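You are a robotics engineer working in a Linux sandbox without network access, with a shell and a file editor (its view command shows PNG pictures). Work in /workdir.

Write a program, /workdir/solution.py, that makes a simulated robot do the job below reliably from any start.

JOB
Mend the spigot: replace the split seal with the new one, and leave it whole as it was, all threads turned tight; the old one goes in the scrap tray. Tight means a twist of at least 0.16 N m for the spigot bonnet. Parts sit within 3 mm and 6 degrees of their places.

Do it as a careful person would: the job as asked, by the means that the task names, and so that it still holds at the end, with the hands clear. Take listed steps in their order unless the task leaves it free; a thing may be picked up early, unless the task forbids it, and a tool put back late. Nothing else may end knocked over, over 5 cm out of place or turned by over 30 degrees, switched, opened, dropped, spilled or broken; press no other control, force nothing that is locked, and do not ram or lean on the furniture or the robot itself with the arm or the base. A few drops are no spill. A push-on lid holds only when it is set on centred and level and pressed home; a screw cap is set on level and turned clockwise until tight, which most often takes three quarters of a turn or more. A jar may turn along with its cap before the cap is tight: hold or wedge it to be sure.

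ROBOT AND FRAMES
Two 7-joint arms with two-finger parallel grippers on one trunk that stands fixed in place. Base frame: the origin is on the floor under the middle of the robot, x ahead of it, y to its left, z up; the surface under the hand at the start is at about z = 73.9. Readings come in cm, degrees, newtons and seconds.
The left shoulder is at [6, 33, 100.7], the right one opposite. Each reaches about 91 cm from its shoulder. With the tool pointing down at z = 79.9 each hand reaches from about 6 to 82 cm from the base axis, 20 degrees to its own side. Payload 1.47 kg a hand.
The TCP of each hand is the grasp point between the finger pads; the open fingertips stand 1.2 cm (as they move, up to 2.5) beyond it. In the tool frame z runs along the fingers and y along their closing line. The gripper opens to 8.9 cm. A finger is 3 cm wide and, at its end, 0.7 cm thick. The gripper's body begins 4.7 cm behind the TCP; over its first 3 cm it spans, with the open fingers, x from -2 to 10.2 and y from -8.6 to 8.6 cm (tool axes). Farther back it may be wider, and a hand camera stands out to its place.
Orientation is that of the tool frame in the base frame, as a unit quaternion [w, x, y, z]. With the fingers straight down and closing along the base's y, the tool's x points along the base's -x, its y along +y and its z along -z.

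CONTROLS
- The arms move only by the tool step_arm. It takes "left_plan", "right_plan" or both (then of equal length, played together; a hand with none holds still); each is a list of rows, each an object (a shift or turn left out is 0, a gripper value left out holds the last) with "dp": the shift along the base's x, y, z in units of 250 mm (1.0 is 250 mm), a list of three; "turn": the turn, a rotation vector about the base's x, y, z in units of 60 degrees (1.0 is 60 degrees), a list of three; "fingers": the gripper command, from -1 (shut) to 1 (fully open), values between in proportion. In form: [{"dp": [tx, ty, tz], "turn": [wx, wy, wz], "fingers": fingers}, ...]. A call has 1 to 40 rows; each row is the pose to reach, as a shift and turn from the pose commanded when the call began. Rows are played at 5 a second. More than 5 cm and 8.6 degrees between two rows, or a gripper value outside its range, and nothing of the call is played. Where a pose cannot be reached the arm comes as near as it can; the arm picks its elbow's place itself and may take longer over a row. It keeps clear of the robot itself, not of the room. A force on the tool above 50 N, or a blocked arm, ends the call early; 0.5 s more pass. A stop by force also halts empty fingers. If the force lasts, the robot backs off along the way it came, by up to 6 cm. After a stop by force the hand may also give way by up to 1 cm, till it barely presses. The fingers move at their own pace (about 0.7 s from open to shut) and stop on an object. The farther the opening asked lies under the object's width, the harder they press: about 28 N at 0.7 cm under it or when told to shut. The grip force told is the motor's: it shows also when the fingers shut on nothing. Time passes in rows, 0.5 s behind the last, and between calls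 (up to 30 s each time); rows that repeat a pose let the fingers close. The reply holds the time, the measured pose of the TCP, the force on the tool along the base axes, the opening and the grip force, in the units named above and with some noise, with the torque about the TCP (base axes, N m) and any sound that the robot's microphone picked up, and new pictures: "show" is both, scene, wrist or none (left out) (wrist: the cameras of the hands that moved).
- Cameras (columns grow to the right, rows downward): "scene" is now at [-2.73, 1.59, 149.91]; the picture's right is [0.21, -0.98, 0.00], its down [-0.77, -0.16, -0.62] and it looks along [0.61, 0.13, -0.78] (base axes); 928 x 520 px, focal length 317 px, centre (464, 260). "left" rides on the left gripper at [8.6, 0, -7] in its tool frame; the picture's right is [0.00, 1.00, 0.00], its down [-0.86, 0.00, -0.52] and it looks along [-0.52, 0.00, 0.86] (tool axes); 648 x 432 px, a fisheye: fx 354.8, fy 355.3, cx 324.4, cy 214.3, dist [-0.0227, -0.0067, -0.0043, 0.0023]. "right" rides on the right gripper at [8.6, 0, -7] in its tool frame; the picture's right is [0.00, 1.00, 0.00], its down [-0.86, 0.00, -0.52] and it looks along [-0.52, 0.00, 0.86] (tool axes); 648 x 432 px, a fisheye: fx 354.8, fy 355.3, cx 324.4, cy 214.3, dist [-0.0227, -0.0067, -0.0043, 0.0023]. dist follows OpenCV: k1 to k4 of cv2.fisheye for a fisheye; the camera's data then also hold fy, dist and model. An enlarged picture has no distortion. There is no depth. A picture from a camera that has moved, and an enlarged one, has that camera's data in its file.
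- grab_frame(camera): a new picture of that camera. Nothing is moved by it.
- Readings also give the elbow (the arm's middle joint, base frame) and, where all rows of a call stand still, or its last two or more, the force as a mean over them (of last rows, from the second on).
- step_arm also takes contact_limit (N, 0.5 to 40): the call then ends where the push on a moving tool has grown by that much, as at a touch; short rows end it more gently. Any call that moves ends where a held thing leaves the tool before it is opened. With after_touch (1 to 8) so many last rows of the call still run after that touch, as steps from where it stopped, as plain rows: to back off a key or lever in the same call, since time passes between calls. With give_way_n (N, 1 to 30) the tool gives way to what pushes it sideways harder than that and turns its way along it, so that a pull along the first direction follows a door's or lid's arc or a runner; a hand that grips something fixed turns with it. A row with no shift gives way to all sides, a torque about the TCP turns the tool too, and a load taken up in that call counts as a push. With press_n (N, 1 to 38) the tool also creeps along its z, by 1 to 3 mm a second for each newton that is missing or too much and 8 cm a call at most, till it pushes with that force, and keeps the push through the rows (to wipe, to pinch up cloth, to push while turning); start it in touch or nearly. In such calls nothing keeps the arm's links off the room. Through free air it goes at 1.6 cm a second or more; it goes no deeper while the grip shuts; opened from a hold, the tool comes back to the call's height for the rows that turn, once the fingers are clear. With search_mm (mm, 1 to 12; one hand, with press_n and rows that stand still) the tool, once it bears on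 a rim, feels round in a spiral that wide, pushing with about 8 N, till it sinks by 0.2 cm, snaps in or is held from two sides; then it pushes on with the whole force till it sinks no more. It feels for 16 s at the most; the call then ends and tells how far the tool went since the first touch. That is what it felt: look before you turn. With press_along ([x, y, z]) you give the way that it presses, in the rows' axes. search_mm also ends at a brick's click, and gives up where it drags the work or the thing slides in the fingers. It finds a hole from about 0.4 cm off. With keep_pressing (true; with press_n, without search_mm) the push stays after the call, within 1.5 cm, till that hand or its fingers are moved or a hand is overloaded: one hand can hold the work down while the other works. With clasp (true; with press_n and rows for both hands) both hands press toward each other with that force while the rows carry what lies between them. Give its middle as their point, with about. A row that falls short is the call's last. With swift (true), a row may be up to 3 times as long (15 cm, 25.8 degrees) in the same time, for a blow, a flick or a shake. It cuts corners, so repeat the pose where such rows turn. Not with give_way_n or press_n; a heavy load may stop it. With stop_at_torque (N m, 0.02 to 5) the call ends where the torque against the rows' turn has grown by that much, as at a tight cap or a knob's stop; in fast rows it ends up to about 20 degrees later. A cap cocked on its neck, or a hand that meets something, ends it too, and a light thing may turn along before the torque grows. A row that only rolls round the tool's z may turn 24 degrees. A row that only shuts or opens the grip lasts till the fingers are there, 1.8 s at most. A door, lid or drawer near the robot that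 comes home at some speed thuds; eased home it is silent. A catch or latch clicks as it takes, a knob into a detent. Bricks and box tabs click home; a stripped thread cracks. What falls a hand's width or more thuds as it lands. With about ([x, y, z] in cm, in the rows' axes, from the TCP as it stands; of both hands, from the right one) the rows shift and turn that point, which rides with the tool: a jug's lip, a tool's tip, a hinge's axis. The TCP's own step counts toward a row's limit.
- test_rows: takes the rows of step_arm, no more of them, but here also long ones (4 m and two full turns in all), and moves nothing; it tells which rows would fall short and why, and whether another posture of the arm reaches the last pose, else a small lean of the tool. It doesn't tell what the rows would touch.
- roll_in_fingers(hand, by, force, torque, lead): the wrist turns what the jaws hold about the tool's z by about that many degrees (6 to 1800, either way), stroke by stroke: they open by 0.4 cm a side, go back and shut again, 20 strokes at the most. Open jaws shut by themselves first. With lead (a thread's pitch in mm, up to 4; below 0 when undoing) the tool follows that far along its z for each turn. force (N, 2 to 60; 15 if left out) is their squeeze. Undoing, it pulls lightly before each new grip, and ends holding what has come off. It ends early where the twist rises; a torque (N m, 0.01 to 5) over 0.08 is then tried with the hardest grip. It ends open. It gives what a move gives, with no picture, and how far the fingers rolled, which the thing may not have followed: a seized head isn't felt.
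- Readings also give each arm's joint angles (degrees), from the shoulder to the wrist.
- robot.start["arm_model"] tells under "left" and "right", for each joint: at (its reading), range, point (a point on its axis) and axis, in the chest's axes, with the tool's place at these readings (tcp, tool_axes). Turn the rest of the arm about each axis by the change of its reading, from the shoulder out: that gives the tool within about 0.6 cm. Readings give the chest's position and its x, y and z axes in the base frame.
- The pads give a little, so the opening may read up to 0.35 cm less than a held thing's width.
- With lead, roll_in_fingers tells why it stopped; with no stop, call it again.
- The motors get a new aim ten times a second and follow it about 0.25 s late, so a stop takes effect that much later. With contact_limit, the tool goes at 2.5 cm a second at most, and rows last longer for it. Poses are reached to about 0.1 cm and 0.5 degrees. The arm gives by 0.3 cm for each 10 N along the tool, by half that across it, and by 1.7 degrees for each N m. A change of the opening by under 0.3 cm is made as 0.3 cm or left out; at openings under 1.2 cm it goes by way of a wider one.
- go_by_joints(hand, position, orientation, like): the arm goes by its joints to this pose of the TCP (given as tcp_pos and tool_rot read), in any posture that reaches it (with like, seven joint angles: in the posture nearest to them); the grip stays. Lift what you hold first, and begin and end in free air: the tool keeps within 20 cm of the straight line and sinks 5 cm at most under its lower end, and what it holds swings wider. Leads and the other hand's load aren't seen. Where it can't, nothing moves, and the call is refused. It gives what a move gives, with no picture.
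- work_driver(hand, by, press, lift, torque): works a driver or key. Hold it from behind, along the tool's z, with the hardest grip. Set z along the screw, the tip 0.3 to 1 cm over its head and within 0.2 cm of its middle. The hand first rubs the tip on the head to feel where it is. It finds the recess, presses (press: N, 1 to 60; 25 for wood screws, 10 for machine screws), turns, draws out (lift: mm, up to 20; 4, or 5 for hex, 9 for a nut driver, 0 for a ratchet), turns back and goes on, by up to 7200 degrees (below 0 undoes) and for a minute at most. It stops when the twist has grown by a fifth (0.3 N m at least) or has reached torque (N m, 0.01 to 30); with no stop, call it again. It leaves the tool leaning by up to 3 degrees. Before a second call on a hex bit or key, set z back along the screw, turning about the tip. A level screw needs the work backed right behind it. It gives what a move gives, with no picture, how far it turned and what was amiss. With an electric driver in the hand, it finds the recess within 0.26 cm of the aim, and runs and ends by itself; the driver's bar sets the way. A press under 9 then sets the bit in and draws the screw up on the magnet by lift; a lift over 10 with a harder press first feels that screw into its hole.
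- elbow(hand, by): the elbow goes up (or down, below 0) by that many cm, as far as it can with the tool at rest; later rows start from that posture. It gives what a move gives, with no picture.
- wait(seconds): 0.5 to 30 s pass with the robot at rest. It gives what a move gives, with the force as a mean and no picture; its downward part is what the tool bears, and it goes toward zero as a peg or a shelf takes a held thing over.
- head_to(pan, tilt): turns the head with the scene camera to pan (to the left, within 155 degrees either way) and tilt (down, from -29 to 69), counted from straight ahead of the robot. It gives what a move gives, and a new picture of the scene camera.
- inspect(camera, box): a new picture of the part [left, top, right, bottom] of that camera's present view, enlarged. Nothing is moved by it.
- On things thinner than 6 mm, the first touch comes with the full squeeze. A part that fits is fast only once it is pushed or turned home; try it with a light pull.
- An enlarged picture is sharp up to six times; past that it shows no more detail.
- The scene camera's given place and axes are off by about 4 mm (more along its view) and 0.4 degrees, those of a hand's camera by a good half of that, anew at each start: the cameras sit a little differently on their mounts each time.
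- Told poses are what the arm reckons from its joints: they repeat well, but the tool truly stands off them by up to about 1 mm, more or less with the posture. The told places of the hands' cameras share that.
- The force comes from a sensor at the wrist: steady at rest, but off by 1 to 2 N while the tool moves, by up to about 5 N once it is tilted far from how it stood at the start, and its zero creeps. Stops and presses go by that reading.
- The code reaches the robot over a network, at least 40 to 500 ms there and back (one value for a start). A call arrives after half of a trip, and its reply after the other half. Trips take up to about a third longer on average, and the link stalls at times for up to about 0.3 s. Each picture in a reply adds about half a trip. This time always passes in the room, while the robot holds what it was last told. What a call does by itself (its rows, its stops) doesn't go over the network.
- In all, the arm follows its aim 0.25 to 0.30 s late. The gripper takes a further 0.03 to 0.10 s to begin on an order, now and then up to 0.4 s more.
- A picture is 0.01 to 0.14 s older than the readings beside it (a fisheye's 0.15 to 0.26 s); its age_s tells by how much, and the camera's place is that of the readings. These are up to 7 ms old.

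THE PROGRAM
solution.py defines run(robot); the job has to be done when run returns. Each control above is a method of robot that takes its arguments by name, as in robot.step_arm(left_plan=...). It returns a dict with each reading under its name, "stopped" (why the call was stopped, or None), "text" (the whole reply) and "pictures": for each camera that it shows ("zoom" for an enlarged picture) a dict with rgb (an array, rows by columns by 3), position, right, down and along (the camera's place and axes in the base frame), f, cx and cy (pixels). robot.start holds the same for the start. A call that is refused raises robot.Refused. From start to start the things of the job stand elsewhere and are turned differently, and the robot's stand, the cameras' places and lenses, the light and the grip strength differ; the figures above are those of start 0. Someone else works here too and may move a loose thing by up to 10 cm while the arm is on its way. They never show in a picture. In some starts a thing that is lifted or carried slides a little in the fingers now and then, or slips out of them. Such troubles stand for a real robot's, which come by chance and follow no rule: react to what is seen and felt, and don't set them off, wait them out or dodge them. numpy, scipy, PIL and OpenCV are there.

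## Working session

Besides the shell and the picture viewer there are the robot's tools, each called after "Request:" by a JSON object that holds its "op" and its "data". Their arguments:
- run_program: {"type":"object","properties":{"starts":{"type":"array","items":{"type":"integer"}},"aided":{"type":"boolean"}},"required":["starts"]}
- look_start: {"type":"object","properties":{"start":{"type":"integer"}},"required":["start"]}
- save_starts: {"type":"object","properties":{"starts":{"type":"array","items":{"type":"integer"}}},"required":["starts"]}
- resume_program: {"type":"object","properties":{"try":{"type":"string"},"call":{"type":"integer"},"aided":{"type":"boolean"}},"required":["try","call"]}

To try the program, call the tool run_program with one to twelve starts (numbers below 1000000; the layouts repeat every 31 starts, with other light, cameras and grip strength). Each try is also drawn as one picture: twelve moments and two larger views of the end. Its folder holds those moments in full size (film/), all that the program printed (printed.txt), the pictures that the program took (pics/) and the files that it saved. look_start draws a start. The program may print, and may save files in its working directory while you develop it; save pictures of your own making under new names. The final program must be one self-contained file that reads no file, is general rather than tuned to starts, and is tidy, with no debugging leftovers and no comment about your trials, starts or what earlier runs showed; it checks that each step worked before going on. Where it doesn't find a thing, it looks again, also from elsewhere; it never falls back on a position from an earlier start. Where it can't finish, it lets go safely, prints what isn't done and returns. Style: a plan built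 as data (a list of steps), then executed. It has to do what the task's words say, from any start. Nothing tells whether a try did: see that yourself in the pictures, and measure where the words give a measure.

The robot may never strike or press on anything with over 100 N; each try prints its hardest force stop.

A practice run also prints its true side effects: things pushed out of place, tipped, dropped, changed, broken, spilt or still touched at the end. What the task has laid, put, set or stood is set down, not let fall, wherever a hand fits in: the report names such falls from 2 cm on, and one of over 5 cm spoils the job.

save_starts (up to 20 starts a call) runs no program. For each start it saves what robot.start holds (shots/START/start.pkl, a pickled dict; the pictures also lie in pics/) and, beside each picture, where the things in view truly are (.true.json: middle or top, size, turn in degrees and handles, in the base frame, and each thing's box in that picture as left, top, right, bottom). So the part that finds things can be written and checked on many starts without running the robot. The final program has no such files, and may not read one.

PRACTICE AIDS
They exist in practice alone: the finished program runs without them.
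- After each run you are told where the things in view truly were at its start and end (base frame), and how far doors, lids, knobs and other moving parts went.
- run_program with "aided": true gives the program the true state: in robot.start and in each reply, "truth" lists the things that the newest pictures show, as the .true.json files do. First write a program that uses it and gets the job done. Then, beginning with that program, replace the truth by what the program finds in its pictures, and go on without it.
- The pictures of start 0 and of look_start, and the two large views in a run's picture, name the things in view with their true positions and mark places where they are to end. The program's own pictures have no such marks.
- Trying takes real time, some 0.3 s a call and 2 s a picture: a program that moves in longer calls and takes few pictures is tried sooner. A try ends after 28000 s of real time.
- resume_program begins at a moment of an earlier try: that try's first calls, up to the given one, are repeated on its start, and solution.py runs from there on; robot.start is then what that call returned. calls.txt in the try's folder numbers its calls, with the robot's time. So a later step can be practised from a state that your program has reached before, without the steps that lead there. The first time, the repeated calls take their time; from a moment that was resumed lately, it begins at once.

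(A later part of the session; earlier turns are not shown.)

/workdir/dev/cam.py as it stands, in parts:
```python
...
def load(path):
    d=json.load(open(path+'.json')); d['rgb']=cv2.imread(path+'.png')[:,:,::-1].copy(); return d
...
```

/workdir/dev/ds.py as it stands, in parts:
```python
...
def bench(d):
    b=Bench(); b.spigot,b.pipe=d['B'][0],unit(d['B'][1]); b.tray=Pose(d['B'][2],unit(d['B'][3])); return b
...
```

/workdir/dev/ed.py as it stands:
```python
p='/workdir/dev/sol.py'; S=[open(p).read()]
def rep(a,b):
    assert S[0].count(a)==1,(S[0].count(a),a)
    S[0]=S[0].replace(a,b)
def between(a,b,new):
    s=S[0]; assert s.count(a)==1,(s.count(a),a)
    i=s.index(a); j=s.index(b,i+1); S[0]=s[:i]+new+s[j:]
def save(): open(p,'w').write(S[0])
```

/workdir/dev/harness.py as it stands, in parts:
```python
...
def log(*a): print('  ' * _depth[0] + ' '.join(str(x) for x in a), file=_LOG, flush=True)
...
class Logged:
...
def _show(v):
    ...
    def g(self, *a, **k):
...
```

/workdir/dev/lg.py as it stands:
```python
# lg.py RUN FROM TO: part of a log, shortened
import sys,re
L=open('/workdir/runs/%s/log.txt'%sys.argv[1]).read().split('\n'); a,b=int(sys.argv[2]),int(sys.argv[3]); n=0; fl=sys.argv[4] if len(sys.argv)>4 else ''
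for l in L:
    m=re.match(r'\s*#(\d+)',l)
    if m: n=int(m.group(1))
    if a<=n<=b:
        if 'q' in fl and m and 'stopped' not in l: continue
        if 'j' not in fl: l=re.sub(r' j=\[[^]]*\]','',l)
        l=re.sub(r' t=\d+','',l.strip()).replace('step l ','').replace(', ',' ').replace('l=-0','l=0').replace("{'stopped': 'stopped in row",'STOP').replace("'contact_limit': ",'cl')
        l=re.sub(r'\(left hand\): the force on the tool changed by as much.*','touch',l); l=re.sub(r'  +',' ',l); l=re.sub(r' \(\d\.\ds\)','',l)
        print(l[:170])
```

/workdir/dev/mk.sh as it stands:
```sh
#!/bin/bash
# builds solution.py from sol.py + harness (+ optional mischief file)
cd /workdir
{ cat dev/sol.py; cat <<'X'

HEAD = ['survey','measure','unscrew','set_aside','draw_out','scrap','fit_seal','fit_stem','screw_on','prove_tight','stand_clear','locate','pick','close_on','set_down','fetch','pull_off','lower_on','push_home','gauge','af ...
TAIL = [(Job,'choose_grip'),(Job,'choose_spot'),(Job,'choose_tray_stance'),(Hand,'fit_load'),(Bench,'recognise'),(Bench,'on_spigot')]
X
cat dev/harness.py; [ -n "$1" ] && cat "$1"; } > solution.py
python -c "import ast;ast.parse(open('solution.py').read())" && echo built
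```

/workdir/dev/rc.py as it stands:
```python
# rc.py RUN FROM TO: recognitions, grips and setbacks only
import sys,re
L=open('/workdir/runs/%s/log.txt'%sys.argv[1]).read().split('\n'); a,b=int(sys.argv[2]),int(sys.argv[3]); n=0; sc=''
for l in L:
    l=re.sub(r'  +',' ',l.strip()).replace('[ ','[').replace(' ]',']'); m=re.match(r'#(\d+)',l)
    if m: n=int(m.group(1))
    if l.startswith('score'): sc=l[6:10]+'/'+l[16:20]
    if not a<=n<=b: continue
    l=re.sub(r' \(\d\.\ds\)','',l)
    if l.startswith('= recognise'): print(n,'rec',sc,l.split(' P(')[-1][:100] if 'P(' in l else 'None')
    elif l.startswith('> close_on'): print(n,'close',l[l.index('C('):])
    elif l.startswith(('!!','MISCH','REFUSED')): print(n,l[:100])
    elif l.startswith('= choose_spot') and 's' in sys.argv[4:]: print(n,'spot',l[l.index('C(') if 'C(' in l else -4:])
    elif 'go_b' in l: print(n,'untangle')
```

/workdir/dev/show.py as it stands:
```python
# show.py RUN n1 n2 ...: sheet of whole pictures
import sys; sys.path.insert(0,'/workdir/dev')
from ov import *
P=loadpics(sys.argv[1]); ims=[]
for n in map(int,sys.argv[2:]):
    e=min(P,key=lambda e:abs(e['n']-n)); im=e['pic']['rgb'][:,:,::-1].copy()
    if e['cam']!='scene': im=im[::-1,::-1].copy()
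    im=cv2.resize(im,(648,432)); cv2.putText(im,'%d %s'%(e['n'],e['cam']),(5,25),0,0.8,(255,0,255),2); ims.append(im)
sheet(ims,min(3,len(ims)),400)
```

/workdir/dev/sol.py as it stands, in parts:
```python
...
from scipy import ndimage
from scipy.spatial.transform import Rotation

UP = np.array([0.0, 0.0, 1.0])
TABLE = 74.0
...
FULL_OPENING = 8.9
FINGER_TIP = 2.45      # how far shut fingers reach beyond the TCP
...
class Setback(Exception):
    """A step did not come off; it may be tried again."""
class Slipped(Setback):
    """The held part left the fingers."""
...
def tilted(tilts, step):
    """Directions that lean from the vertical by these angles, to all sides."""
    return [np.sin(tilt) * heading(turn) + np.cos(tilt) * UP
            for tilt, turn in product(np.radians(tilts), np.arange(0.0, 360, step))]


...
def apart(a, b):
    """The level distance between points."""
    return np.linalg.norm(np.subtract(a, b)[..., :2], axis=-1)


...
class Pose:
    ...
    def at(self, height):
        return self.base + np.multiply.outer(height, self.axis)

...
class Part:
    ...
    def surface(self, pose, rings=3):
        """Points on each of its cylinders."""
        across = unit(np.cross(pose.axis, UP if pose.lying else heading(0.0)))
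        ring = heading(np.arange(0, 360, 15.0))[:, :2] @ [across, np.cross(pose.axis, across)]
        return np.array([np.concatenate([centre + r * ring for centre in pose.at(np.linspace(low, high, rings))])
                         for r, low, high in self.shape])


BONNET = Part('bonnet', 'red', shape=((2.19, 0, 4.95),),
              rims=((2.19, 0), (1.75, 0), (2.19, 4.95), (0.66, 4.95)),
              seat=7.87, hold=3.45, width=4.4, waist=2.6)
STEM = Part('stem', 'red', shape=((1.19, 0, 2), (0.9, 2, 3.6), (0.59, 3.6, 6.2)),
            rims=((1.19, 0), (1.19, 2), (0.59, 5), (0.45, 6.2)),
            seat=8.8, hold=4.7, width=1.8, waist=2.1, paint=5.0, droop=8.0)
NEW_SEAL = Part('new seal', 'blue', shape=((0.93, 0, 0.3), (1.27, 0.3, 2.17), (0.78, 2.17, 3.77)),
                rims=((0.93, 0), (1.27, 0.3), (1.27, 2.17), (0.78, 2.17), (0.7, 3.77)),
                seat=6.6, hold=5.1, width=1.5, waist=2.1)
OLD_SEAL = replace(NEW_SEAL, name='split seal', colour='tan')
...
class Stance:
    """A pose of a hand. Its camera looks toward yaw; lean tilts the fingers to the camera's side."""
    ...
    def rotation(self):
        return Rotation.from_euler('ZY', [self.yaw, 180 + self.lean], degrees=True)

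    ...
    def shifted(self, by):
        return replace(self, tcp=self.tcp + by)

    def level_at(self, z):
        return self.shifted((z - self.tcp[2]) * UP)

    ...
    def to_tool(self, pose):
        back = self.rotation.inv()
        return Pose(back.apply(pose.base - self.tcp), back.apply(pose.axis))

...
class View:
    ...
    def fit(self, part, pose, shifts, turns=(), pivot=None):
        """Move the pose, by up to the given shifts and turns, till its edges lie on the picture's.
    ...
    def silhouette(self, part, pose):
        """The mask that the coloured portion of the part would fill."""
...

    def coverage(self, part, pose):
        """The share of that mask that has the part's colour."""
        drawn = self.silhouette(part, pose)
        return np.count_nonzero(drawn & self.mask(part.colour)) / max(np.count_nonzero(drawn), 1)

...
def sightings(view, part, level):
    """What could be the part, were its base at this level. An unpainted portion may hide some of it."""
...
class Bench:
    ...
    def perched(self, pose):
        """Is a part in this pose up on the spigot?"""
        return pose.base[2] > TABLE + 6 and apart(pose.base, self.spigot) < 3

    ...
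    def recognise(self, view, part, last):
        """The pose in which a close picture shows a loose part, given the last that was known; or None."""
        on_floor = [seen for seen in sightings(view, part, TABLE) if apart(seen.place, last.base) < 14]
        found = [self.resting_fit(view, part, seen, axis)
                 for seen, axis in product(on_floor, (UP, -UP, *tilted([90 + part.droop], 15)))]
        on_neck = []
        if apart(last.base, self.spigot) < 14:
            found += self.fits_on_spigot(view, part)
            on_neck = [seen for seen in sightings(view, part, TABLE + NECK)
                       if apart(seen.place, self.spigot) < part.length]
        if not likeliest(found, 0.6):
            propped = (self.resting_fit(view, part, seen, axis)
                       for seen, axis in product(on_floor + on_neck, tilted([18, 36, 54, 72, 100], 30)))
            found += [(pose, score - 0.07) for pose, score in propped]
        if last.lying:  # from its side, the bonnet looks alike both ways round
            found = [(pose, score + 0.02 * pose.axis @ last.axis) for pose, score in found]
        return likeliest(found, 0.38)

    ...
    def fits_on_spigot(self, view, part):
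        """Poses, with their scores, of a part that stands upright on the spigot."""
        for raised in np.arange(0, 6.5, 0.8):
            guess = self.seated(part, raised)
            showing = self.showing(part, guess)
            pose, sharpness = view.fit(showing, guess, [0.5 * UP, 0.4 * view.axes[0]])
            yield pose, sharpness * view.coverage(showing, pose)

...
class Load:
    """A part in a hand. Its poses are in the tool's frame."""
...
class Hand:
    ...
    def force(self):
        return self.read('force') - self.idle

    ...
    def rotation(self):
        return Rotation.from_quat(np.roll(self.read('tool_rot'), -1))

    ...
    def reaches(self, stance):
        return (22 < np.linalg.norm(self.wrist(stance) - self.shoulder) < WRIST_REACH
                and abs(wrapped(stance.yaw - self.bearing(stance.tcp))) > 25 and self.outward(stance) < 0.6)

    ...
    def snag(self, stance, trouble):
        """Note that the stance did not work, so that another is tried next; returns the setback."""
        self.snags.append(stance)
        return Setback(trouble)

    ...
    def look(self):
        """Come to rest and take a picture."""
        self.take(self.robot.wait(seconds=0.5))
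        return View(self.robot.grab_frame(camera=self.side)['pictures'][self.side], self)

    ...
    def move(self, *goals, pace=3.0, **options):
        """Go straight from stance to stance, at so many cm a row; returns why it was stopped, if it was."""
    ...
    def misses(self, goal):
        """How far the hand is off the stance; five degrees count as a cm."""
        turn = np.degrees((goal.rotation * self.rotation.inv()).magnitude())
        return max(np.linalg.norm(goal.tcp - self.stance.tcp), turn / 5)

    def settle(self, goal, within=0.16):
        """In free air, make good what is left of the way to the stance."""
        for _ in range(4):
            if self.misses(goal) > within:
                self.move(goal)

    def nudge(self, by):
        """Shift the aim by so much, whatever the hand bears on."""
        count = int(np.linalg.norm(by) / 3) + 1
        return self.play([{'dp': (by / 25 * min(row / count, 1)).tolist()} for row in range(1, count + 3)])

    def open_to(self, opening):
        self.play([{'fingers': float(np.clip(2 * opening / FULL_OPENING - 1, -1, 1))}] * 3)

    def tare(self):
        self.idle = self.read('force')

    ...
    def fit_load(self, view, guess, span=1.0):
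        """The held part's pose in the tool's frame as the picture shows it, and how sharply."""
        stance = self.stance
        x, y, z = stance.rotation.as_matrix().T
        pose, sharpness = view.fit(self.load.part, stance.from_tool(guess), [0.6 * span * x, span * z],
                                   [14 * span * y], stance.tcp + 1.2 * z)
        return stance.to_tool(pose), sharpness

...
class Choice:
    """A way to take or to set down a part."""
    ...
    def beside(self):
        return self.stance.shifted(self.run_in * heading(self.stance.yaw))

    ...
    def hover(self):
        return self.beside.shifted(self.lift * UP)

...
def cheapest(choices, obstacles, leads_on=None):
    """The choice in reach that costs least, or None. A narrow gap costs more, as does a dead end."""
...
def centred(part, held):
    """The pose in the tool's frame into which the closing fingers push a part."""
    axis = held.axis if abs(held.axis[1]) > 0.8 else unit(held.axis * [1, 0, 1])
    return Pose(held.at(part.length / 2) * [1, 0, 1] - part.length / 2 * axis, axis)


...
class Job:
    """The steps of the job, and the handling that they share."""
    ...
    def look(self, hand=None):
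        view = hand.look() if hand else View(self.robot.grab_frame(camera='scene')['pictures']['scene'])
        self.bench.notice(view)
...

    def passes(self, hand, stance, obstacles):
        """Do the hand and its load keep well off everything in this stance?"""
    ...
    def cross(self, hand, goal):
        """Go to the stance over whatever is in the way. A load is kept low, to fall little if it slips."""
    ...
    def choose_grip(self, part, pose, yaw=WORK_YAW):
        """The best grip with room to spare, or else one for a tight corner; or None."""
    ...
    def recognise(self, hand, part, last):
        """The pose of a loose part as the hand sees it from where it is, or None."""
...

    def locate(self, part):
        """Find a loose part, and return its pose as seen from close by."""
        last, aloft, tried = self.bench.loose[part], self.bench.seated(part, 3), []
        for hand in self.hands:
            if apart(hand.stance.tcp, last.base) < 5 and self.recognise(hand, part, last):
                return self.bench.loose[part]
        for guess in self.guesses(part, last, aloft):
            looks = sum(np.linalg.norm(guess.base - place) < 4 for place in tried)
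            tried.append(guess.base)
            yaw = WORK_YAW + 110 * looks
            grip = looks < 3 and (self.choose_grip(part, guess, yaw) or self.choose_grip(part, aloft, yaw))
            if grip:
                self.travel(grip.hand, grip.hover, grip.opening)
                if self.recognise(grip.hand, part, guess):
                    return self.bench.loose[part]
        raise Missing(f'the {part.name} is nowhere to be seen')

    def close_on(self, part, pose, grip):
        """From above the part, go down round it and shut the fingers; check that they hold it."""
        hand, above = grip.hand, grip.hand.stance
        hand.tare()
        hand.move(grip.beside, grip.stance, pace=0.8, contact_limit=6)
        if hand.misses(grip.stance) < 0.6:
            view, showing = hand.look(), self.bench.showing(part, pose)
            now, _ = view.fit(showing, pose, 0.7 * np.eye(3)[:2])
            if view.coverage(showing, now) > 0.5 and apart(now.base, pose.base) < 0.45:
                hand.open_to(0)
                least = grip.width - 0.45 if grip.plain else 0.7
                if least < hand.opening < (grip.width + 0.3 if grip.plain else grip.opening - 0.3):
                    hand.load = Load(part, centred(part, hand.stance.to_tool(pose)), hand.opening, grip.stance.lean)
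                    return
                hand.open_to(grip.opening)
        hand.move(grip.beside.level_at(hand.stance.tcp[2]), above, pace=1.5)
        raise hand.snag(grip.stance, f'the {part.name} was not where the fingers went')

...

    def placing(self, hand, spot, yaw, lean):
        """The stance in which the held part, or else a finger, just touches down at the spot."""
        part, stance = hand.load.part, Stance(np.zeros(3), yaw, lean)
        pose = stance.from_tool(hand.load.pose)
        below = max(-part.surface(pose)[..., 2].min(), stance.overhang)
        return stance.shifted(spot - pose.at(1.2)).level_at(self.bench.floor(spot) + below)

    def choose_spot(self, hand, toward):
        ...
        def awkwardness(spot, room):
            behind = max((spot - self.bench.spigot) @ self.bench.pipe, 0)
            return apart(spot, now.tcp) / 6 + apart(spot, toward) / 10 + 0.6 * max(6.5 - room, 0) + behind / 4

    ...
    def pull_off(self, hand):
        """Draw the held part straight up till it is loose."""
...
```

```bash
cd /workdir; python dev/rc.py 021_start26 45 110 | head -20; echo; python dev/rc.py 021_start0 215 300 s| head -30; echo; python dev/rc.py 021_start29 150 290 | head -40;  python dev/lg.py 021_start0 238 266 | cut -c1-140 | grep -v "^score\|on_spig" | head -60
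```

```text
50 close C(0.0 left S([54.98 20.01 87.51] y90 l0) w1.8)
58 MISCHIEF drop stem out at [54.76 25.49 90.89] rel [-0.22 5.49 16.89]
59 !! set_down Slipped dropped on purpose
63 rec 0.28/0.25 None
68 rec 0.00/0.00 None
73 rec 0.42/0.34 [54.79 20.01 87.89] [0. 0. 1.]) err [-0.11 -8.89 15.89] tilt 100
75 rec 0.43/0.33 [54.81 20.01 87.87] [0. 0. 1.]) err [-0.09 -8.89 15.87] tilt 100
78 rec 0.43/0.14 [54.75 20.01 89.13] [0. 0. 1.]) err [-0.15 -8.89 17.13] tilt 100
81 rec 0.44/0.16 [54.67 20.01 89.6] [0. 0. 1.]) err [-0.23 -8.89 17.6] tilt 100
82 close C(0.0 left S([54.67 20.01 94.3] y90 l0) w1.8)
86 !! close_on Setback the stem was not where the fingers went
88 rec 0.16/0.09 None
91 rec 0.00/0.00 None
95 rec 0.00/0.00 None

218 rec 0.78/0.75 [63.25 31.12 76.19] [-0. -1. 0.]) err [0.05 -0.15 -0.01] tilt 90
222 rec 0.79/0.56 [63.25 31.38 76.19] [-0.01 -1. 0.]) err [0.03 0.11 -0.01] tilt 90
223 close C(2.6 left S([63.23 28.22 77.25] y90 l-28) w4.4)
228 spot C(0.8 left S([64.01 29.07 77.25] y89 l62) w4.3)
231 spot C(0.9 left S([64.01 29.07 77.25] y90 l62) w4.3)
237 rec 0.76/0.53 [63.99 27.96 74.] [0. 0. 1.]) err [-0.01 -0.14 -0.03] tilt 0
241 rec 0.76/0.55 [63.98 28.07 74.] [0. 0. 1.]) err [-0.02 -0.03 -0.03] tilt 0
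241 close C(0.0 left S([63.98 28.07 77.45] y90 l0) w4.4)
248 !! lower_on Slipped the bonnet slipped out of the fingers
252 rec 0.75/0.54 [64.43 18.79 74.] [0. 0. 1.]) err [0.03 -0.01 -0.03] tilt 0
256 rec 0.76/0.55 [64.43 18.74 74.] [0. 0. 1.]) err [0.03 -0.06 -0.03] tilt 0
256 close C(0.4 left S([64.43 18.74 77.45] y135 l0) w4.4)
263 !! lower_on Slipped the bonnet slipped out of the fingers
267 rec 0.36/0.35 None
271 rec 0.72/0.71 [65. 14.92 76.64] [0.82 -0.57 0.]) err [0.04 -0.18 -0.06] tilt 90
271 !! pick Setback no hand can get at the bonnet
273 rec 0.74/0.69 [65. 14.91 76.64] [0.82 -0.57 0.]) err [0.03 -0.19 -0.06] tilt 90
273 !! pick Setback no hand can get at the bonnet
275 rec 0.73/0.70 [65. 14.91 76.64] [0.82 -0.57 0.]) err [0.03 -0.19 -0.06] tilt 90
275 !! pick Setback no hand can get at the bonnet

152 rec 0.61/0.47 [45.92 5.8 74.] [0. 0. 1.]) err [-0.18 0.1 -0.02] tilt 0
160 rec 0.69/0.49 [46.15 5.76 74.] [0. 0. 1.]) err [0.05 0.06 -0.02] tilt 0
161 close C(0.0 left S([46.15 5.76 79.1] y90 l0) w1.5)
195 rec 0.63/0.21 [60.08 23.96 74.] [0. 0. 1.]) err [-0.02 0.06 0.] tilt 0
197 rec 0.63/0.20 [60.08 23.96 74.] [0. 0. 1.]) err [-0.02 0.06 0.] tilt 0
197 close C(0.0 left S([60.08 23.96 78.7] y90 l0) w1.8)
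203 MISCHIEF drop stem back at [60.02 10.01 90.94] rel [0. -0.03 16.94]
204 !! lower_on Slipped dropped on purpose
208 rec 0.47/0.47 [59.83 10.05 82.4] [0. 0. 1.]) err [-0.07 0.55 -0.9] tilt 11
212 rec 0.47/0.45 [59.77 10.52 84.15] [0.01 -0.31 0.95]) err [-0.11 0.06 0.7] tilt 11
215 rec 0.50/0.48 [59.79 10.39 84.4] [0.01 -0.31 0.95]) err [-0.08 -0.07 0.95] tilt 11
216 close C(0.0 left S([59.82 9.46 88.95] y90 l0) w1.8)
220 !! close_on Setback the stem was not where the fingers went
222 rec 0.50/0.49 [59.75 10.34 84.46] [0.01 -0.31 0.95]) err [-0.12 -0.12 1.01] tilt 11
225 rec 0.51/0.47 [61.33 9.81 83.37] [-0.29 -0.11 0.95]) err [0.54 -0.04 -0.08] tilt 11
228 rec 0.53/0.49 [58.75 10.17 82.88] [0.26 -0.16 0.95]) err [-0.34 0.16 -0.57] tilt 11
231 rec 0.47/0.44 [61.41 9.78 83.53] [-0.28 -0.12 0.95]) err [0.63 -0.09 0.07] tilt 11
234 rec 0.51/0.50 [58.86 10.25 82.53] [0.26 -0.16 0.95]) err [-0.22 0.25 -0.92] tilt 11
234 !! pick Setback the stem does not keep still
236 rec 0.50/0.50 [60.65 10.44 83.79] [-0.17 -0.26 0.95]) err [0.23 0.14 0.34] tilt 11
240 rec 0.55/0.40 [60.12 10.17 82.68] [-0.11 -0.29 0.95]) err [-0.13 -0.22 -0.77] tilt 11
243 rec 0.54/0.34 [60.1 10.16 82.63] [-0.12 -0.28 0.95]) err [-0.17 -0.23 -0.82] tilt 11
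243 close C(1.4 left S([59.75 9.3 87.19] y240 l0) w1.8)
260 rec 0.54/0.47 [59.56 23.88 74.] [0. 0. 1.]) err [-0.04 -0.02 0.] tilt 0
264 rec 0.63/0.20 [59.6 23.91 74.] [0. 0. 1.]) err [0. 0.01 0.] tilt 0
264 close C(0.0 left S([59.6 23.91 78.7] y90 l0) w1.8)
284 rec 0.73/0.62 [52.77 52.13 76.19] [-0.8 -0.6 0.]) err [-0.02 0.05 -0.01] tilt 90
286 rec 0.73/0.63 [52.78 52.13 76.19] [-0.8 -0.6 0.]) err [0. 0.04 -0.01] tilt 90
286 close C(9.6 left S([50.7 50.56 77.39] y-143 l0) w4.4)
#238 p=[64.0 29.03 84.18] y=90 l=62 F=[0.1 1.0 0.1] T=-0.02 o=6.99
#239 p=[64.05 28.01 86.06] y=90 l=0 F=[-0.3 1.2 0.3] T=-0.03 o=6.99
#241 look left
= recognise bonnet P([63.98 28.07 74. ] [0. 0. 1.]) err [-0.02 -0.03 -0.03] tilt 0
> close_on bonnet P([63.98 28.07 74. ] [0. 0. 1.]) C(0.0 left S([63.98 28.07 77.45] y90 l0) w4.4)
#242 p=[63.87 28.07 77.43] y=90 l=0 F=[-0.2 1.0 0.4] T=-0.02 o=6.99 {cl6}
#244 look left
#245 p=[63.87 28.07 77.45] y=90 l=0 F=[-0.2 1.0 0.4] T=-0.03 o=4.31
#247 look left
= fit_load bonnet (P([-0. -0. 3.42] [-0. -0. -1.]) 0.74) err [-0.03 -0.02 0.01] tilt 0
= pick left
= fetch left
#248 p=[64.55 17.01 89.1] y=90 l=0 F=[-0.2 1.1 0.1] T=-0.03 o=0.00 STOP 13 (left hand): the held thing left the tool; the commanded pose is 
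!! lower_on Slipped the bonnet slipped out of the fingers
> after_slip
#249 p=[64.55 17.01 89.11] y=90 l=0 F=[-0.3 1.0 0.1] T=-0.02 o=6.59
#250 wait l p=[64.55 17.01 89.12] y=90 l=0 F=[-0.4 1.0 0.2] T=-0.03 o=6.59 {'seconds': 1.5}
> screw_on
> lower_on bonnet 15.00 8.85
> fetch bonnet
> pick bonnet
> locate bonnet
#252 look left
= recognise bonnet P([64.43 18.79 74. ] [0. 0. 1.]) err [ 0.03 -0.01 -0.03] tilt 0
= locate P([64.43 18.79 74. ] [0. 0. 1.]) err [ 0.03 -0.01 -0.03] tilt 0
= choose_grip bonnet C(0.4 left S([64.43 18.79 77.45] y135 l0) w4.4)
#253 p=[64.55 17.01 89.12] y=90 l=0 F=[-0.3 1.0 0.2] T=-0.03 o=6.99
#254 p=[64.5 18.76 85.99] y=135 l=0 F=[-0.3 1.1 0.3] T=-0.03 o=6.99
#256 look left
= recognise bonnet P([64.43 18.74 74. ] [0. 0. 1.]) err [ 0.03 -0.06 -0.03] tilt 0
> close_on bonnet P([64.43 18.74 74. ] [0. 0. 1.]) C(0.4 left S([64.43 18.74 77.45] y135 l0) w4.4)
#257 p=[64.39 18.81 77.42] y=135 l=0 F=[-0.4 1.0 0.3] T=-0.02 o=6.99 {cl6}
#259 look left
#260 p=[64.39 18.81 77.42] y=135 l=0 F=[-0.3 0.9 0.2] T=-0.02 o=4.41
#262 look left
= fit_load bonnet (P([0.1 0. 3.4] [ 0. -0. -1.]) 0.72) err [ 0.06 -0.06 -0. ] tilt 0
= pick left
= fetch left
#263 p=[64.7 13.95 94.18] y=110 l=0 F=[0.1 1.0 0.0] T=-0.01 o=0.00 STOP 12 (left hand): the held thing left the tool; the commanded pose is 
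!! lower_on Slipped the bonnet slipped out of the fingers
> after_slip
#264 p=[64.69 13.94 94.18] y=110 l=0 F=[-0.5 1.2 0.3] T=-0.03 o=6.59
#265 wait l p=[64.69 13.94 94.18] y=110 l=0 F=[-0.5 1.1 0.3] T=-0.02 o=6.59 {'seconds': 1.5}
> screw_on
> lower_on bonnet 15.00 8.85
> fetch bonnet
> pick bonnet
> locate bonnet
```

```bash
cd /workdir; python dev/show.py 021_start26 63 68 73; cp /tmp/a.png /tmp/b.png; python dev/show.py 021_start29 208 212 228; cp /tmp/a.png /tmp/c.png;  python dev/show.py 021_start0 267 271 275; python -c "
import cv2,numpy as np
cv2.imwrite('/tmp/a.png',np.vstack([cv2.imread('/tmp/%s.png'%k) for k in 'bca']))"
```

```text
(no output)
```

View /tmp/a.png

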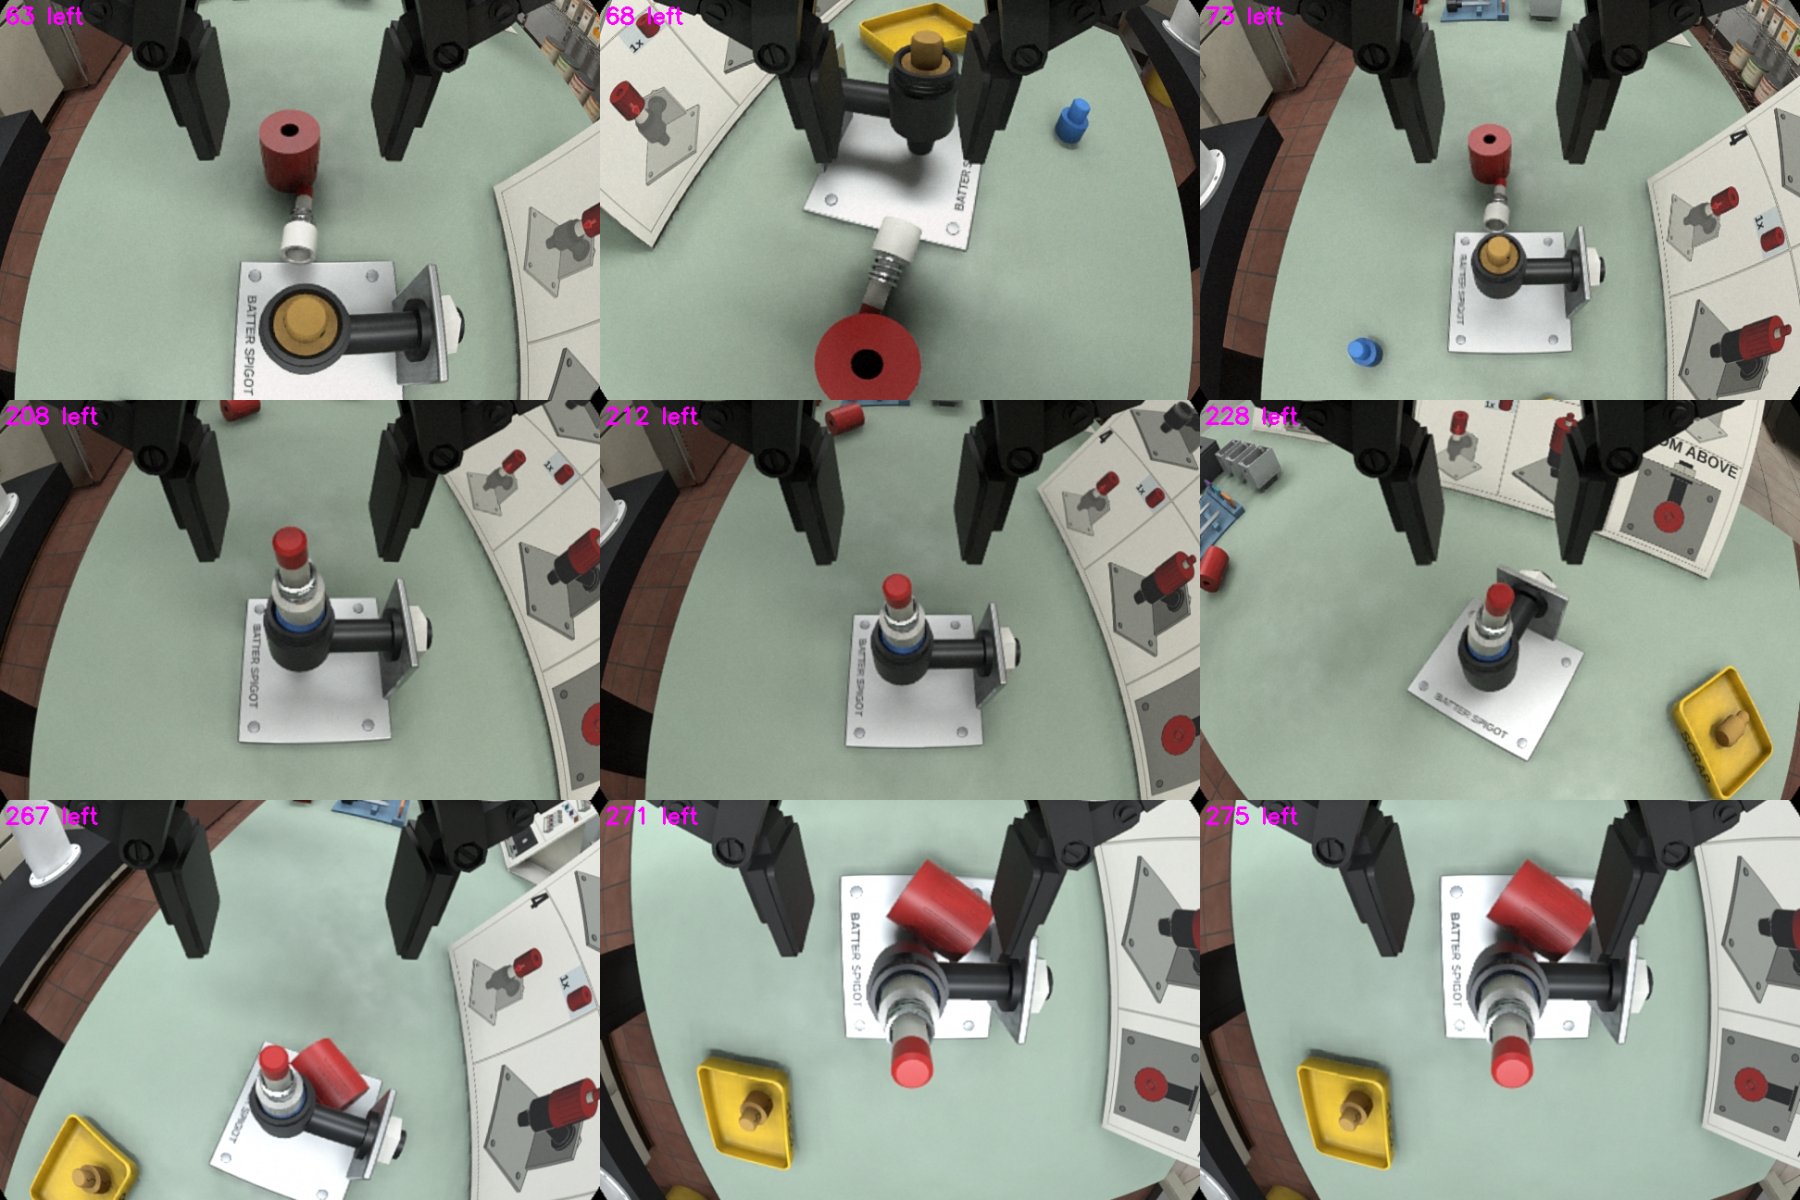

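```bash
cd /workdir/dev; cp sol.py sol_v4.py; cat > e8.py <<'X'
from ed import *
rep("from scipy.spatial.transform import Rotation","from scipy.spatial import KDTree\nfrom scipy.spatial.transform import Rotation")
rep('''    def coverage(self, part, pose):''','''    def blot_out(self, part, pose):
        """Take the colour out of the picture where this part is."""
        blot = cv2.dilate(self.silhouette(part, pose), np.ones((3, 3))) > 0
        self.red[blot] = self.blue[blot] = 0

    def coverage(self, part, pose):''')
rep('''            found += self.fits_on_spigot(view, part)
''','''            found += [(pose, score) for pose, score in self.fits_on_spigot(view, part) if score > 0.5]
''')
rep('''        on_floor = [seen for seen in sightings(view, part, TABLE) if apart(seen.place, last.base) < 14]
''','''        if part is STEM and BONNET in self.loose and apart(self.loose[BONNET].base, last.base) < 20:
            bonnet = self.recognise(view, BONNET, self.loose[BONNET])
            if bonnet:  # it has the colour of the stem's tip
                self.loose[BONNET] = bonnet
                view.blot_out(BONNET, bonnet)
        on_floor = [seen for seen in sightings(view, part, TABLE) if apart(seen.place, last.base) < 14]
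''')
rep("behind = max((spot - self.bench.spigot) @ self.bench.pipe, 0)","behind = max((spot - self.bench.spigot) @ self.bench.pipe + 6, 0)")
between("    def close_on(self, part, pose, grip):","    def placing(",'''    def still_there(self, hand, part, pose):
        """Does the hand see the part in this pose?"""
        view = hand.look()
        now, _ = view.fit(part, pose, 0.7 * np.eye(3)[:2])
        return view.coverage(part, now) > 0.5 and apart(now.base, pose.base) < 0.45

    def close_on(self, part, pose, grip):
        """From above the part, go down round it and shut the fingers; check that they hold it."""
        hand, above = grip.hand, grip.hand.stance
        hand.tare()
        hand.move(grip.beside, grip.stance, pace=0.8, contact_limit=6)
        if hand.misses(grip.stance) < 0.6 and (self.bench.perched(pose) or self.still_there(hand, part, pose)):
            hand.open_to(0)
            least, most = (grip.width - 0.45, grip.width + 0.3) if grip.plain else (0.7, grip.opening - 0.3)
            if least < hand.opening < most:
                hand.load = Load(part, centred(part, hand.stance.to_tool(pose)), hand.opening, grip.stance.lean)
                return
            hand.open_to(grip.opening)
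        hand.move(grip.beside.level_at(hand.stance.tcp[2]), above, pace=1.5)
        raise hand.snag(grip.stance, f'the {part.name} was not where the fingers went')

    def rake_out(self, part, pose):
        """Put the shut fingertips on a part that offers no grip, and drag it into the open."""
        obstacles, points = self.bench.obstacles(without=part), part.surface(pose).reshape(-1, 3)
        gaps = KDTree(obstacles).query
        away = max(tilted([90], 15), key=lambda way: sum(gaps(points + step * way)[0].min() / step
                                                         for step in (0.7, 1.5, 3, 5)))
        choices = []
        for height, yaw, lean in product(np.linspace(0.5, part.length - 0.5, 5), np.arange(0, 360, 30.0), (-28, 0, 28)):
            point, stance = pose.at(height), Stance(np.zeros(3), yaw, lean)
            top = points[apart(points, point) < part.radius + 0.2, 2].max()
            for hand, aside in product(self.hands, (-1, 0, 1)):
                tip = stance.rotation.apply([aside, 0, FINGER_TIP])
                cost = abs(height - part.waist) / 2 + abs(lean) / 15 + abs(aside) + (hand is not self.main)
                choices.append(Choice(cost, hand, stance.shifted(point - tip).level_at(top + stance.overhang), 0,
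                                      lift=8, cramped=True))
        choice = cheapest(choices, obstacles)
        if choice is None:
            raise Setback(f'no hand can get at the {part.name}')
        hand = choice.hand
        self.travel(hand, choice.hover)
        hand.open_to(0)
        hand.tare()
        hand.move(choice.stance.shifted(UP), pace=0.8, contact_limit=3)
        hand.move(choice.stance.shifted(-UP), pace=0.2, contact_limit=3)
        for _ in range(10):
            if np.linalg.norm(hand.force) < 15:
                hand.nudge(0.5 * away + np.clip((hand.force[2] - 4) / 15, -0.3, 0.3) * UP)
        hand.move(hand.stance.level_at(choice.hover.tcp[2]), pace=1.5)
        hand.open_to(FULL_OPENING / 2 + part.radius)

    def approach(self, part):
        """Bring a hand over a loose part; returns the part's pose and the grip to take it in."""
        pose = self.locate(part)
        for _ in range(7):
            grip = self.choose_grip(part, pose)
            if grip is None:
                self.rake_out(part, pose)
                pose = self.locate(part)
                continue
            self.travel(grip.hand, grip.hover, grip.opening)
            before, pose = pose, self.recognise(grip.hand, part, pose)
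            if pose is None:
                raise grip.hand.snag(grip.stance, f'the {part.name} is no longer where it was')
            shift, slack = pose.at(part.waist) - before.at(part.waist), 3 if self.bench.perched(pose) else 1
            if np.linalg.norm(shift) < 0.6 * slack and np.linalg.norm(pose.axis - before.axis) < 0.2 * slack:
                return pose, replace(grip, stance=grip.stance.shifted(shift), plain=grip.plain and pose.axis[2] == 1)
        raise Setback(f'the {part.name} offers no sure grip')

    def pick(self, part):
        """Take a loose part in the best grip that it offers; returns the hand that holds it."""
        pose, grip = self.approach(part)
        hand = grip.hand
        hand.settle(grip.hover)
        self.close_on(part, pose, grip)
        del self.bench.loose[part]
        if self.bench.perched(pose):
            self.pull_off(hand)
        elif grip.plain:
            hand.load.seen, _ = hand.fit_load(hand.look(), hand.load.pose)
        else:
            hand.move(grip.stance.shifted(0.3 * UP), grip.beside.shifted(0.3 * UP), grip.beside.shifted(3 * UP), pace=1)
        return hand

''')
rep('''            if apart(hand.stance.tcp, last.base) < 5 and self.recognise''','''            if apart(hand.stance.tcp, last.base) < 7 and self.recognise''')
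save()
X
python e8.py
sed -i "s/'locate','pick',/'locate','pick','rake_out',/" mk.sh
cat > mis3.py <<'X'


# ======================= dev mischief: drop the parts into the pocket by the bracket =======================
def mischief(g):
    seed = int(abs(g.start['left_tcp_pos'][0]) * 100 + abs(g.start['right_tcp_pos'][1]) * 1e4) + SALT
    rng = np.random.default_rng(seed)
    plan = {p.name: p in (BONNET, STEM) and rng.random() < 0.5 for p in (BONNET, STEM, OLD_SEAL, NEW_SEAL)}
    travel = Job.travel
    def t(self, hand, goal, opening=None):
        if hand.load and hand.load.part.name in plan and hand.load.lean == 0:
            part = hand.load.part
            if part in (OLD_SEAL, NEW_SEAL) or plan[part.name] == (NEW_SEAL in self.bench.fitted):
                del plan[part.name]; side = rng.choice([-1, 1])
                spot = self.bench.spigot + [rng.uniform(*XS), side * (part.radius + rng.uniform(*YS)), 0]
                st = Stance(spot, 180 + 90 * side, rng.uniform(-25, 25)); o = self.bench.obstacles()
                if not hand.reaches(st.level_at(88)): st = replace(st, yaw=180 - 90 * side)
                st = st.level_at(next(z for z in np.arange(TABLE + 8, TABLE + 30, 0.5) if self.passes(hand, st.level_at(z), o)))
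                log('MISCHIEF drop', part.name, _show(st), 'rel', st.tcp - self.bench.spigot)
                self.cross(hand, st)
                load, hand.load = hand.load, None
                hand.open_to(hand.opening + 1.5); hand.load = load
                raise Slipped('dropped on purpose')
        return travel(self, hand, goal, opening)
    Job.travel = t
SALT, XS, YS = 0, (1.5, 4.5), (0.8, 2.2)
X
./mk.sh dev/mis3.py
```

```text
built
```

Request:
{"op": "run_program", "data": {"starts": [5,8,10,12,14,16], "aided": true}}

```text
start 5: the program ran to its end; ended at 757 s after 300 calls; force stops 0; side effects: none; picture: runs/022_start5/film.png
truly, at the start (base frame, cm): new seal middle [62.7, 10.6, 75.9], turned 141.0 degrees; spigot stem middle [60.0, 0.0, 85.9], turned -90.0 degrees; spigot bonnet middle [60.0, 0.0, 84.4], turned -90.0 degrees; scrap top [44.2, -1.4, 74.4], turned 10.0 degrees; scrap tray middle [44.2, -1.4, 75.1], turned 10.0 degrees
truly, at the end (base frame, cm): spigot stem middle [60.1, -0.1, 85.9], turned -88.0 degrees; spigot bonnet middle [60.0, 0.0, 84.4], turned -53.0 degrees; split seal middle [44.1, -1.2, 76.3], turned 102.0 degrees; scrap top [44.2, -1.4, 74.4], turned 10.0 degrees; dispenser knob middle [53.9, 53.9, 76.2], turned -90.0 degrees; portion wheel middle [42.2, 53.0, 76.1], turned -90.0 degrees; granola name card middle [60.5, 53.9, 76.1], turned -90.0 degrees; dispenser knob middle [53.9, 61.5, 76.2], turned -90.0 degrees; portion wheel middle [42.2, 61.5, 76.1], turned -90.0 degrees; wheel chute middle [68.5, 52.5, 77.3], turned -90.0 degrees; almonds name card middle [60.5, 61.5, 76.1], turned -90.0 degrees; drying rest middle [55.0, 61.5, 74.9], turned -90.0 degrees; dispenser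 knob middle [53.9, 69.1, 76.2], turned -90.0 degrees; wheel chute middle [68.5, 61.5, 77.3], turned -90.0 degrees
Setback: dropped on purpose.
Setback: dropped on purpose.
Setback: dropped on purpose.
Setback: dropped on purpose.
The spigot is mended.
calls 300 time 757 cpu 28

start 8: the program ran to its end; ended at 885 s after 416 calls; force stops 0; side effects: none; picture: runs/022_start8/film.png
truly, at the start (base frame, cm): new seal middle [62.7, -3.6, 75.9], turned -76.0 degrees; spigot stem middle [60.0, 20.0, 85.9], turned -90.0 degrees; spigot bonnet middle [60.0, 20.0, 84.4], turned -90.0 degrees; scrap top [46.4, -4.3, 74.4], turned -172.0 degrees; scrap tray middle [46.4, -4.3, 75.1], turned -172.0 degrees
truly, at the end (base frame, cm): spigot stem middle [60.0, 20.0, 85.9], turned -180.0 degrees; spigot bonnet middle [60.0, 20.0, 84.4], turned -28.0 degrees; split seal middle [47.0, -4.7, 75.7], turned -95.0 degrees; scrap top [46.4, -4.4, 74.4], turned -173.0 degrees; portion wheel middle [42.2, 73.0, 76.1], turned -90.0 degrees; dispenser knob middle [53.9, 73.9, 76.2], turned -90.0 degrees; granola name card middle [60.5, 73.9, 76.1], turned -90.0 degrees; wheel chute middle [68.5, 72.5, 77.3], turned -90.0 degrees
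Setback: dropped on purpose.
Setback: dropped on purpose.
Setback: the split seal was not where the fingers went.
Setback: the split seal was not where the fingers went.
Setback: dropped on purpose.
Setback: dropped on purpose.
The spigot is mended.
calls 416 time 885 cpu 48

start 10: the program ran to its end; ended at 964 s after 414 calls; force stops 0; side effects: none; picture: runs/022_start10/film.png
truly, at the start (base frame, cm): new seal middle [59.4, -21.1, 75.9], turned 38.0 degrees; spigot stem middle [65.0, 10.0, 85.9], turned -90.0 degrees; spigot bonnet middle [65.0, 10.0, 84.4], turned -90.0 degrees; scrap top [53.6, -0.9, 74.4], turned 147.0 degrees; scrap tray middle [53.6, -0.9, 75.1], turned 147.0 degrees
truly, at the end (base frame, cm): spigot stem middle [65.1, 10.0, 85.9], turned -161.0 degrees; spigot bonnet middle [65.0, 10.0, 84.4], turned 164.0 degrees; split seal middle [53.5, -1.0, 75.7], turned -29.0 degrees; scrap top [53.6, -1.0, 74.4], turned 146.0 degrees; portion wheel middle [47.2, 63.0, 76.1], turned -90.0 degrees; dispenser knob middle [58.9, 63.9, 76.2], turned -90.0 degrees; granola name card middle [65.5, 63.9, 76.1], turned -90.0 degrees; portion wheel middle [47.2, 71.5, 76.1], turned -90.0 degrees; dispenser knob middle [58.9, 71.5, 76.2], turned -90.0 degrees; wheel chute middle [73.5, 62.5, 77.3], turned -90.0 degrees; drying rest middle [60.0, 71.5, 74.9], turned -90.0 degrees; almonds name card middle [65.5, 71.5, 76.1], turned -90.0 degrees
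Setback: dropped on purpose.
Setback: dropped on purpose.
Setback: dropped on purpose.
Setback: dropped on purpose.
Setback: the bonnet slipped out of the fingers.
Setback: the bonnet slipped out of the fingers.
The spigot is mended.
calls 414 time 964 cpu 35

start 12: the program ran to its end; ended at 832 s after 322 calls; force stops 0; side effects: none; picture: runs/022_start12/film.png
truly, at the start (base frame, cm): new seal middle [66.4, -0.8, 75.9], turned -124.0 degrees; spigot stem middle [65.0, 15.0, 85.9], turned -90.0 degrees; spigot bonnet middle [65.0, 15.0, 84.4], turned -90.0 degrees; scrap top [52.9, -7.2, 74.4], turned 167.0 degrees; scrap tray middle [52.9, -7.2, 75.1], turned 167.0 degrees
truly, at the end (base frame, cm): spigot stem middle [65.1, 15.0, 85.9], turned 165.0 degrees; spigot bonnet middle [65.0, 15.0, 84.4], turned -32.0 degrees; split seal middle [51.9, -7.1, 76.3], turned 165.0 degrees; scrap top [53.0, -7.2, 74.4], turned 167.0 degrees; portion wheel middle [47.2, 68.0, 76.1], turned -90.0 degrees; dispenser knob middle [58.9, 68.9, 76.2], turned -90.0 degrees; granola name card middle [65.5, 68.9, 76.1], turned -90.0 degrees; portion wheel middle [47.2, 76.5, 76.1], turned -90.0 degrees; dispenser knob middle [58.9, 76.5, 76.2], turned -90.0 degrees; wheel chute middle [73.5, 67.5, 77.3], turned -90.0 degrees
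Setback: dropped on purpose.
Setback: dropped on purpose.
Setback: dropped on purpose.
Setback: dropped on purpose.
The spigot is mended.
calls 322 time 832 cpu 34

start 14: the program crashed; ended at 599 s after 249 calls; force stops 0; side effects: none; picture: runs/022_start14/film.png
truly, at the start (base frame, cm): new seal middle [42.9, 13.9, 75.9], turned -53.0 degrees; spigot stem middle [55.0, 15.0, 85.9], turned -90.0 degrees; spigot bonnet middle [55.0, 15.0, 84.4], turned -90.0 degrees; scrap top [63.4, 0.5, 74.4], turned 42.0 degrees; scrap tray middle [63.4, 0.5, 75.1], turned 42.0 degrees
truly, at the end (base frame, cm): new seal middle [55.1, 15.0, 82.5], turned 176.0 degrees; spigot stem middle [58.4, 50.4, 75.0], turned -17.0 degrees; spigot bonnet middle [54.0, 30.1, 76.5], turned -34.0 degrees; split seal middle [63.8, 0.5, 76.3], turned 19.0 degrees; scrap top [63.4, 0.4, 74.4], turned 41.0 degrees; scrap tray middle [63.4, 0.4, 75.1], turned 41.0 degrees; spigot leaflet middle [85.4, 6.9, 87.3], turned -91.0 degrees
^^^^
  File "solution.py", line 1530, in g
    try: r = f(self, *a, **k)
             ~^^^^^^^^^^^^^^^
  File "solution.py", line 1375, in fit_stem
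    hand = self.lower_on(part, NEW_SEAL.seat + NEW_SEAL.length, part.seat)
  File "solution.py", line 1530, in g
    try: r = f(self, *a, **k)
             ~^^^^^^^^^^^^^^^
  File "solution.py", line 1225, in lower_on
    hand = self.fetch(part)
  File "solution.py", line 1530, in g
    try: r = f(self, *a, **k)
             ~^^^^^^^^^^^^^^^
  File "solution.py", line 1176, in fetch
    hand = self.holder() or self.pick(part)
                            ~~~~~~~~~^^^^^^
  File "solution.py", line 1530, in g
    try: r = f(self, *a, **k)
             ~^^^^^^^^^^^^^^^
  File "solution.py", line 1090, in pick
    pose, grip = self.approach(part)
                 ~~~~~~~~~~~~~^^^^^^
  File "solution.py", line 1072, in approach
    pose = self.locate(part)
  File "solution.py", line 1530, in g
    try: r = f(self, *a, **k)
             ~^^^^^^^^^^^^^^^
  File "solution.py", line 1015, in locate
    if self.recognise(grip.hand, part, guess):
       ~~~~~~~~~~~~~~^^^^^^^^^^^^^^^^^^^^^^^^
  File "solution.py", line 997, in recognise
    pose = self.bench.recognise(self.look(hand), part, last)
  File "solution.py", line 1530, in g
    try: r = f(self, *a, **k)
             ~^^^^^^^^^^^^^^^
  File "solution.py", line 529, in recognise
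    found += [(pose, score - 0.07) for pose, score in propped]
                                                      ^^^^^^^
  File "solution.py", line 527, in <genexpr>
    propped = (self.resting_fit(view, part, seen, axis)
               ~~~~~~~~~~~~~~~~^^^^^^^^^^^^^^^^^^^^^^^^
  File "solution.py", line 546, in resting_fit
    pose, sharpness = view.fit(showing, guess, shifts, [12 * UP] if abs(axis[2]) < 1 else [], centre)
                      ~~~~~~~~^^^^^^^^^^^^^^^^^^^^^^^^^^^^^^^^^^^^^^^^^^^^^^^^^^^^^^^^^^^^^^^^^^^^^^^
  File "solution.py", line 313, in fit
    colours = self.sample(self.rgb, pixels[:, None] + offsets * normals[:, None])
  File "solution.py", line 241, in sample
    return cv2.remap(image, pixels.astype(np.float32), None, cv2.INTER_LINEAR, borderMode=border)
           ~~~~~~~~~^^^^^^^^^^^^^^^^^^^^^^^^^^^^^^^^^^^^^^^^^^^^^^^^^^^^^^^^^^^^^^^^^^^^^^^^^^^^^
cv2.error: OpenCV(4.12.0) /io/opencv/modules/imgproc/src/imgwarp.cpp:1713: error: (-215:Assertion failed) dst.cols < SHRT_MAX && dst.rows < SHRT_MAX && src.cols < SHRT_MAX && src.rows < SHRT_MAX in function 'remap'

start 16: the program ran to its end; ended at 418 s after 175 calls; force stops 0; side effects: none; picture: runs/022_start16/film.png
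truly, at the start (base frame, cm): new seal middle [54.1, -3.9, 75.9], turned -133.0 degrees; spigot stem middle [70.0, 10.0, 85.9], turned -90.0 degrees; spigot bonnet middle [70.0, 10.0, 84.4], turned -90.0 degrees; scrap top [55.0, 10.2, 74.4], turned -97.0 degrees
truly, at the end (base frame, cm): new seal middle [72.3, 7.8, 75.8], turned 10.0 degrees; spigot stem middle [64.0, 23.9, 77.1], turned -90.0 degrees; spigot bonnet middle [76.1, -8.4, 76.2], turned 91.0 degrees; split seal middle [55.3, 10.1, 75.7], turned 87.0 degrees; scrap top [55.0, 10.2, 74.4], turned -97.0 degrees; spigot leaflet middle [88.0, 14.1, 87.3], turned -83.0 degrees; scrap tray middle [55.0, 10.2, 75.1], turned -97.0 degrees; portion wheel middle [52.2, 63.0, 76.1], turned -90.0 degrees; dispenser knob middle [63.9, 63.9, 76.2], turned -90.0 degrees; portion wheel middle [52.2, 71.5, 76.1], turned -90.0 degrees; granola name card middle [70.5, 63.9, 76.1], turned -90.0 degrees; dispenser knob middle [63.9, 71.5, 76.2], turned -90.0 degrees; drying rest middle [65.0, 71.5, 74.9], turned -90.0 degrees
Setback: dropped on purpose.
Setback: dropped on purpose.
Setback: dropped on purpose.
Setback: row 1 steps farther than a row can; nothing moved.
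Setback: row 1 steps farther than a row can; nothing moved.
Setback: row 1 steps farther than a row can; nothing moved.
Setback: row 1 steps farther than a row can; nothing moved.
Setback: row 1 steps farther than a row can; nothing moved.
Setback: row 1 steps farther than a row can; nothing moved.
Setback: row 1 steps farther than a row can; nothing moved.
Setback: row 1 steps farther than a row can; nothing moved.
Setback: row 1 steps farther than a row can; nothing moved.
Setback: row 1 steps farther than a row can; nothing moved.
Setback: row 1 steps farther than a row can; nothing moved.
Not done: push the new seal home (row 1 steps farther than a row can; nothing moved); put the stem back; screw the bonnet on; check that the bonnet is tight; clear the hands (row 1 steps farther than a row can; nothing moved).
calls 164 time 416 cpu 16
```

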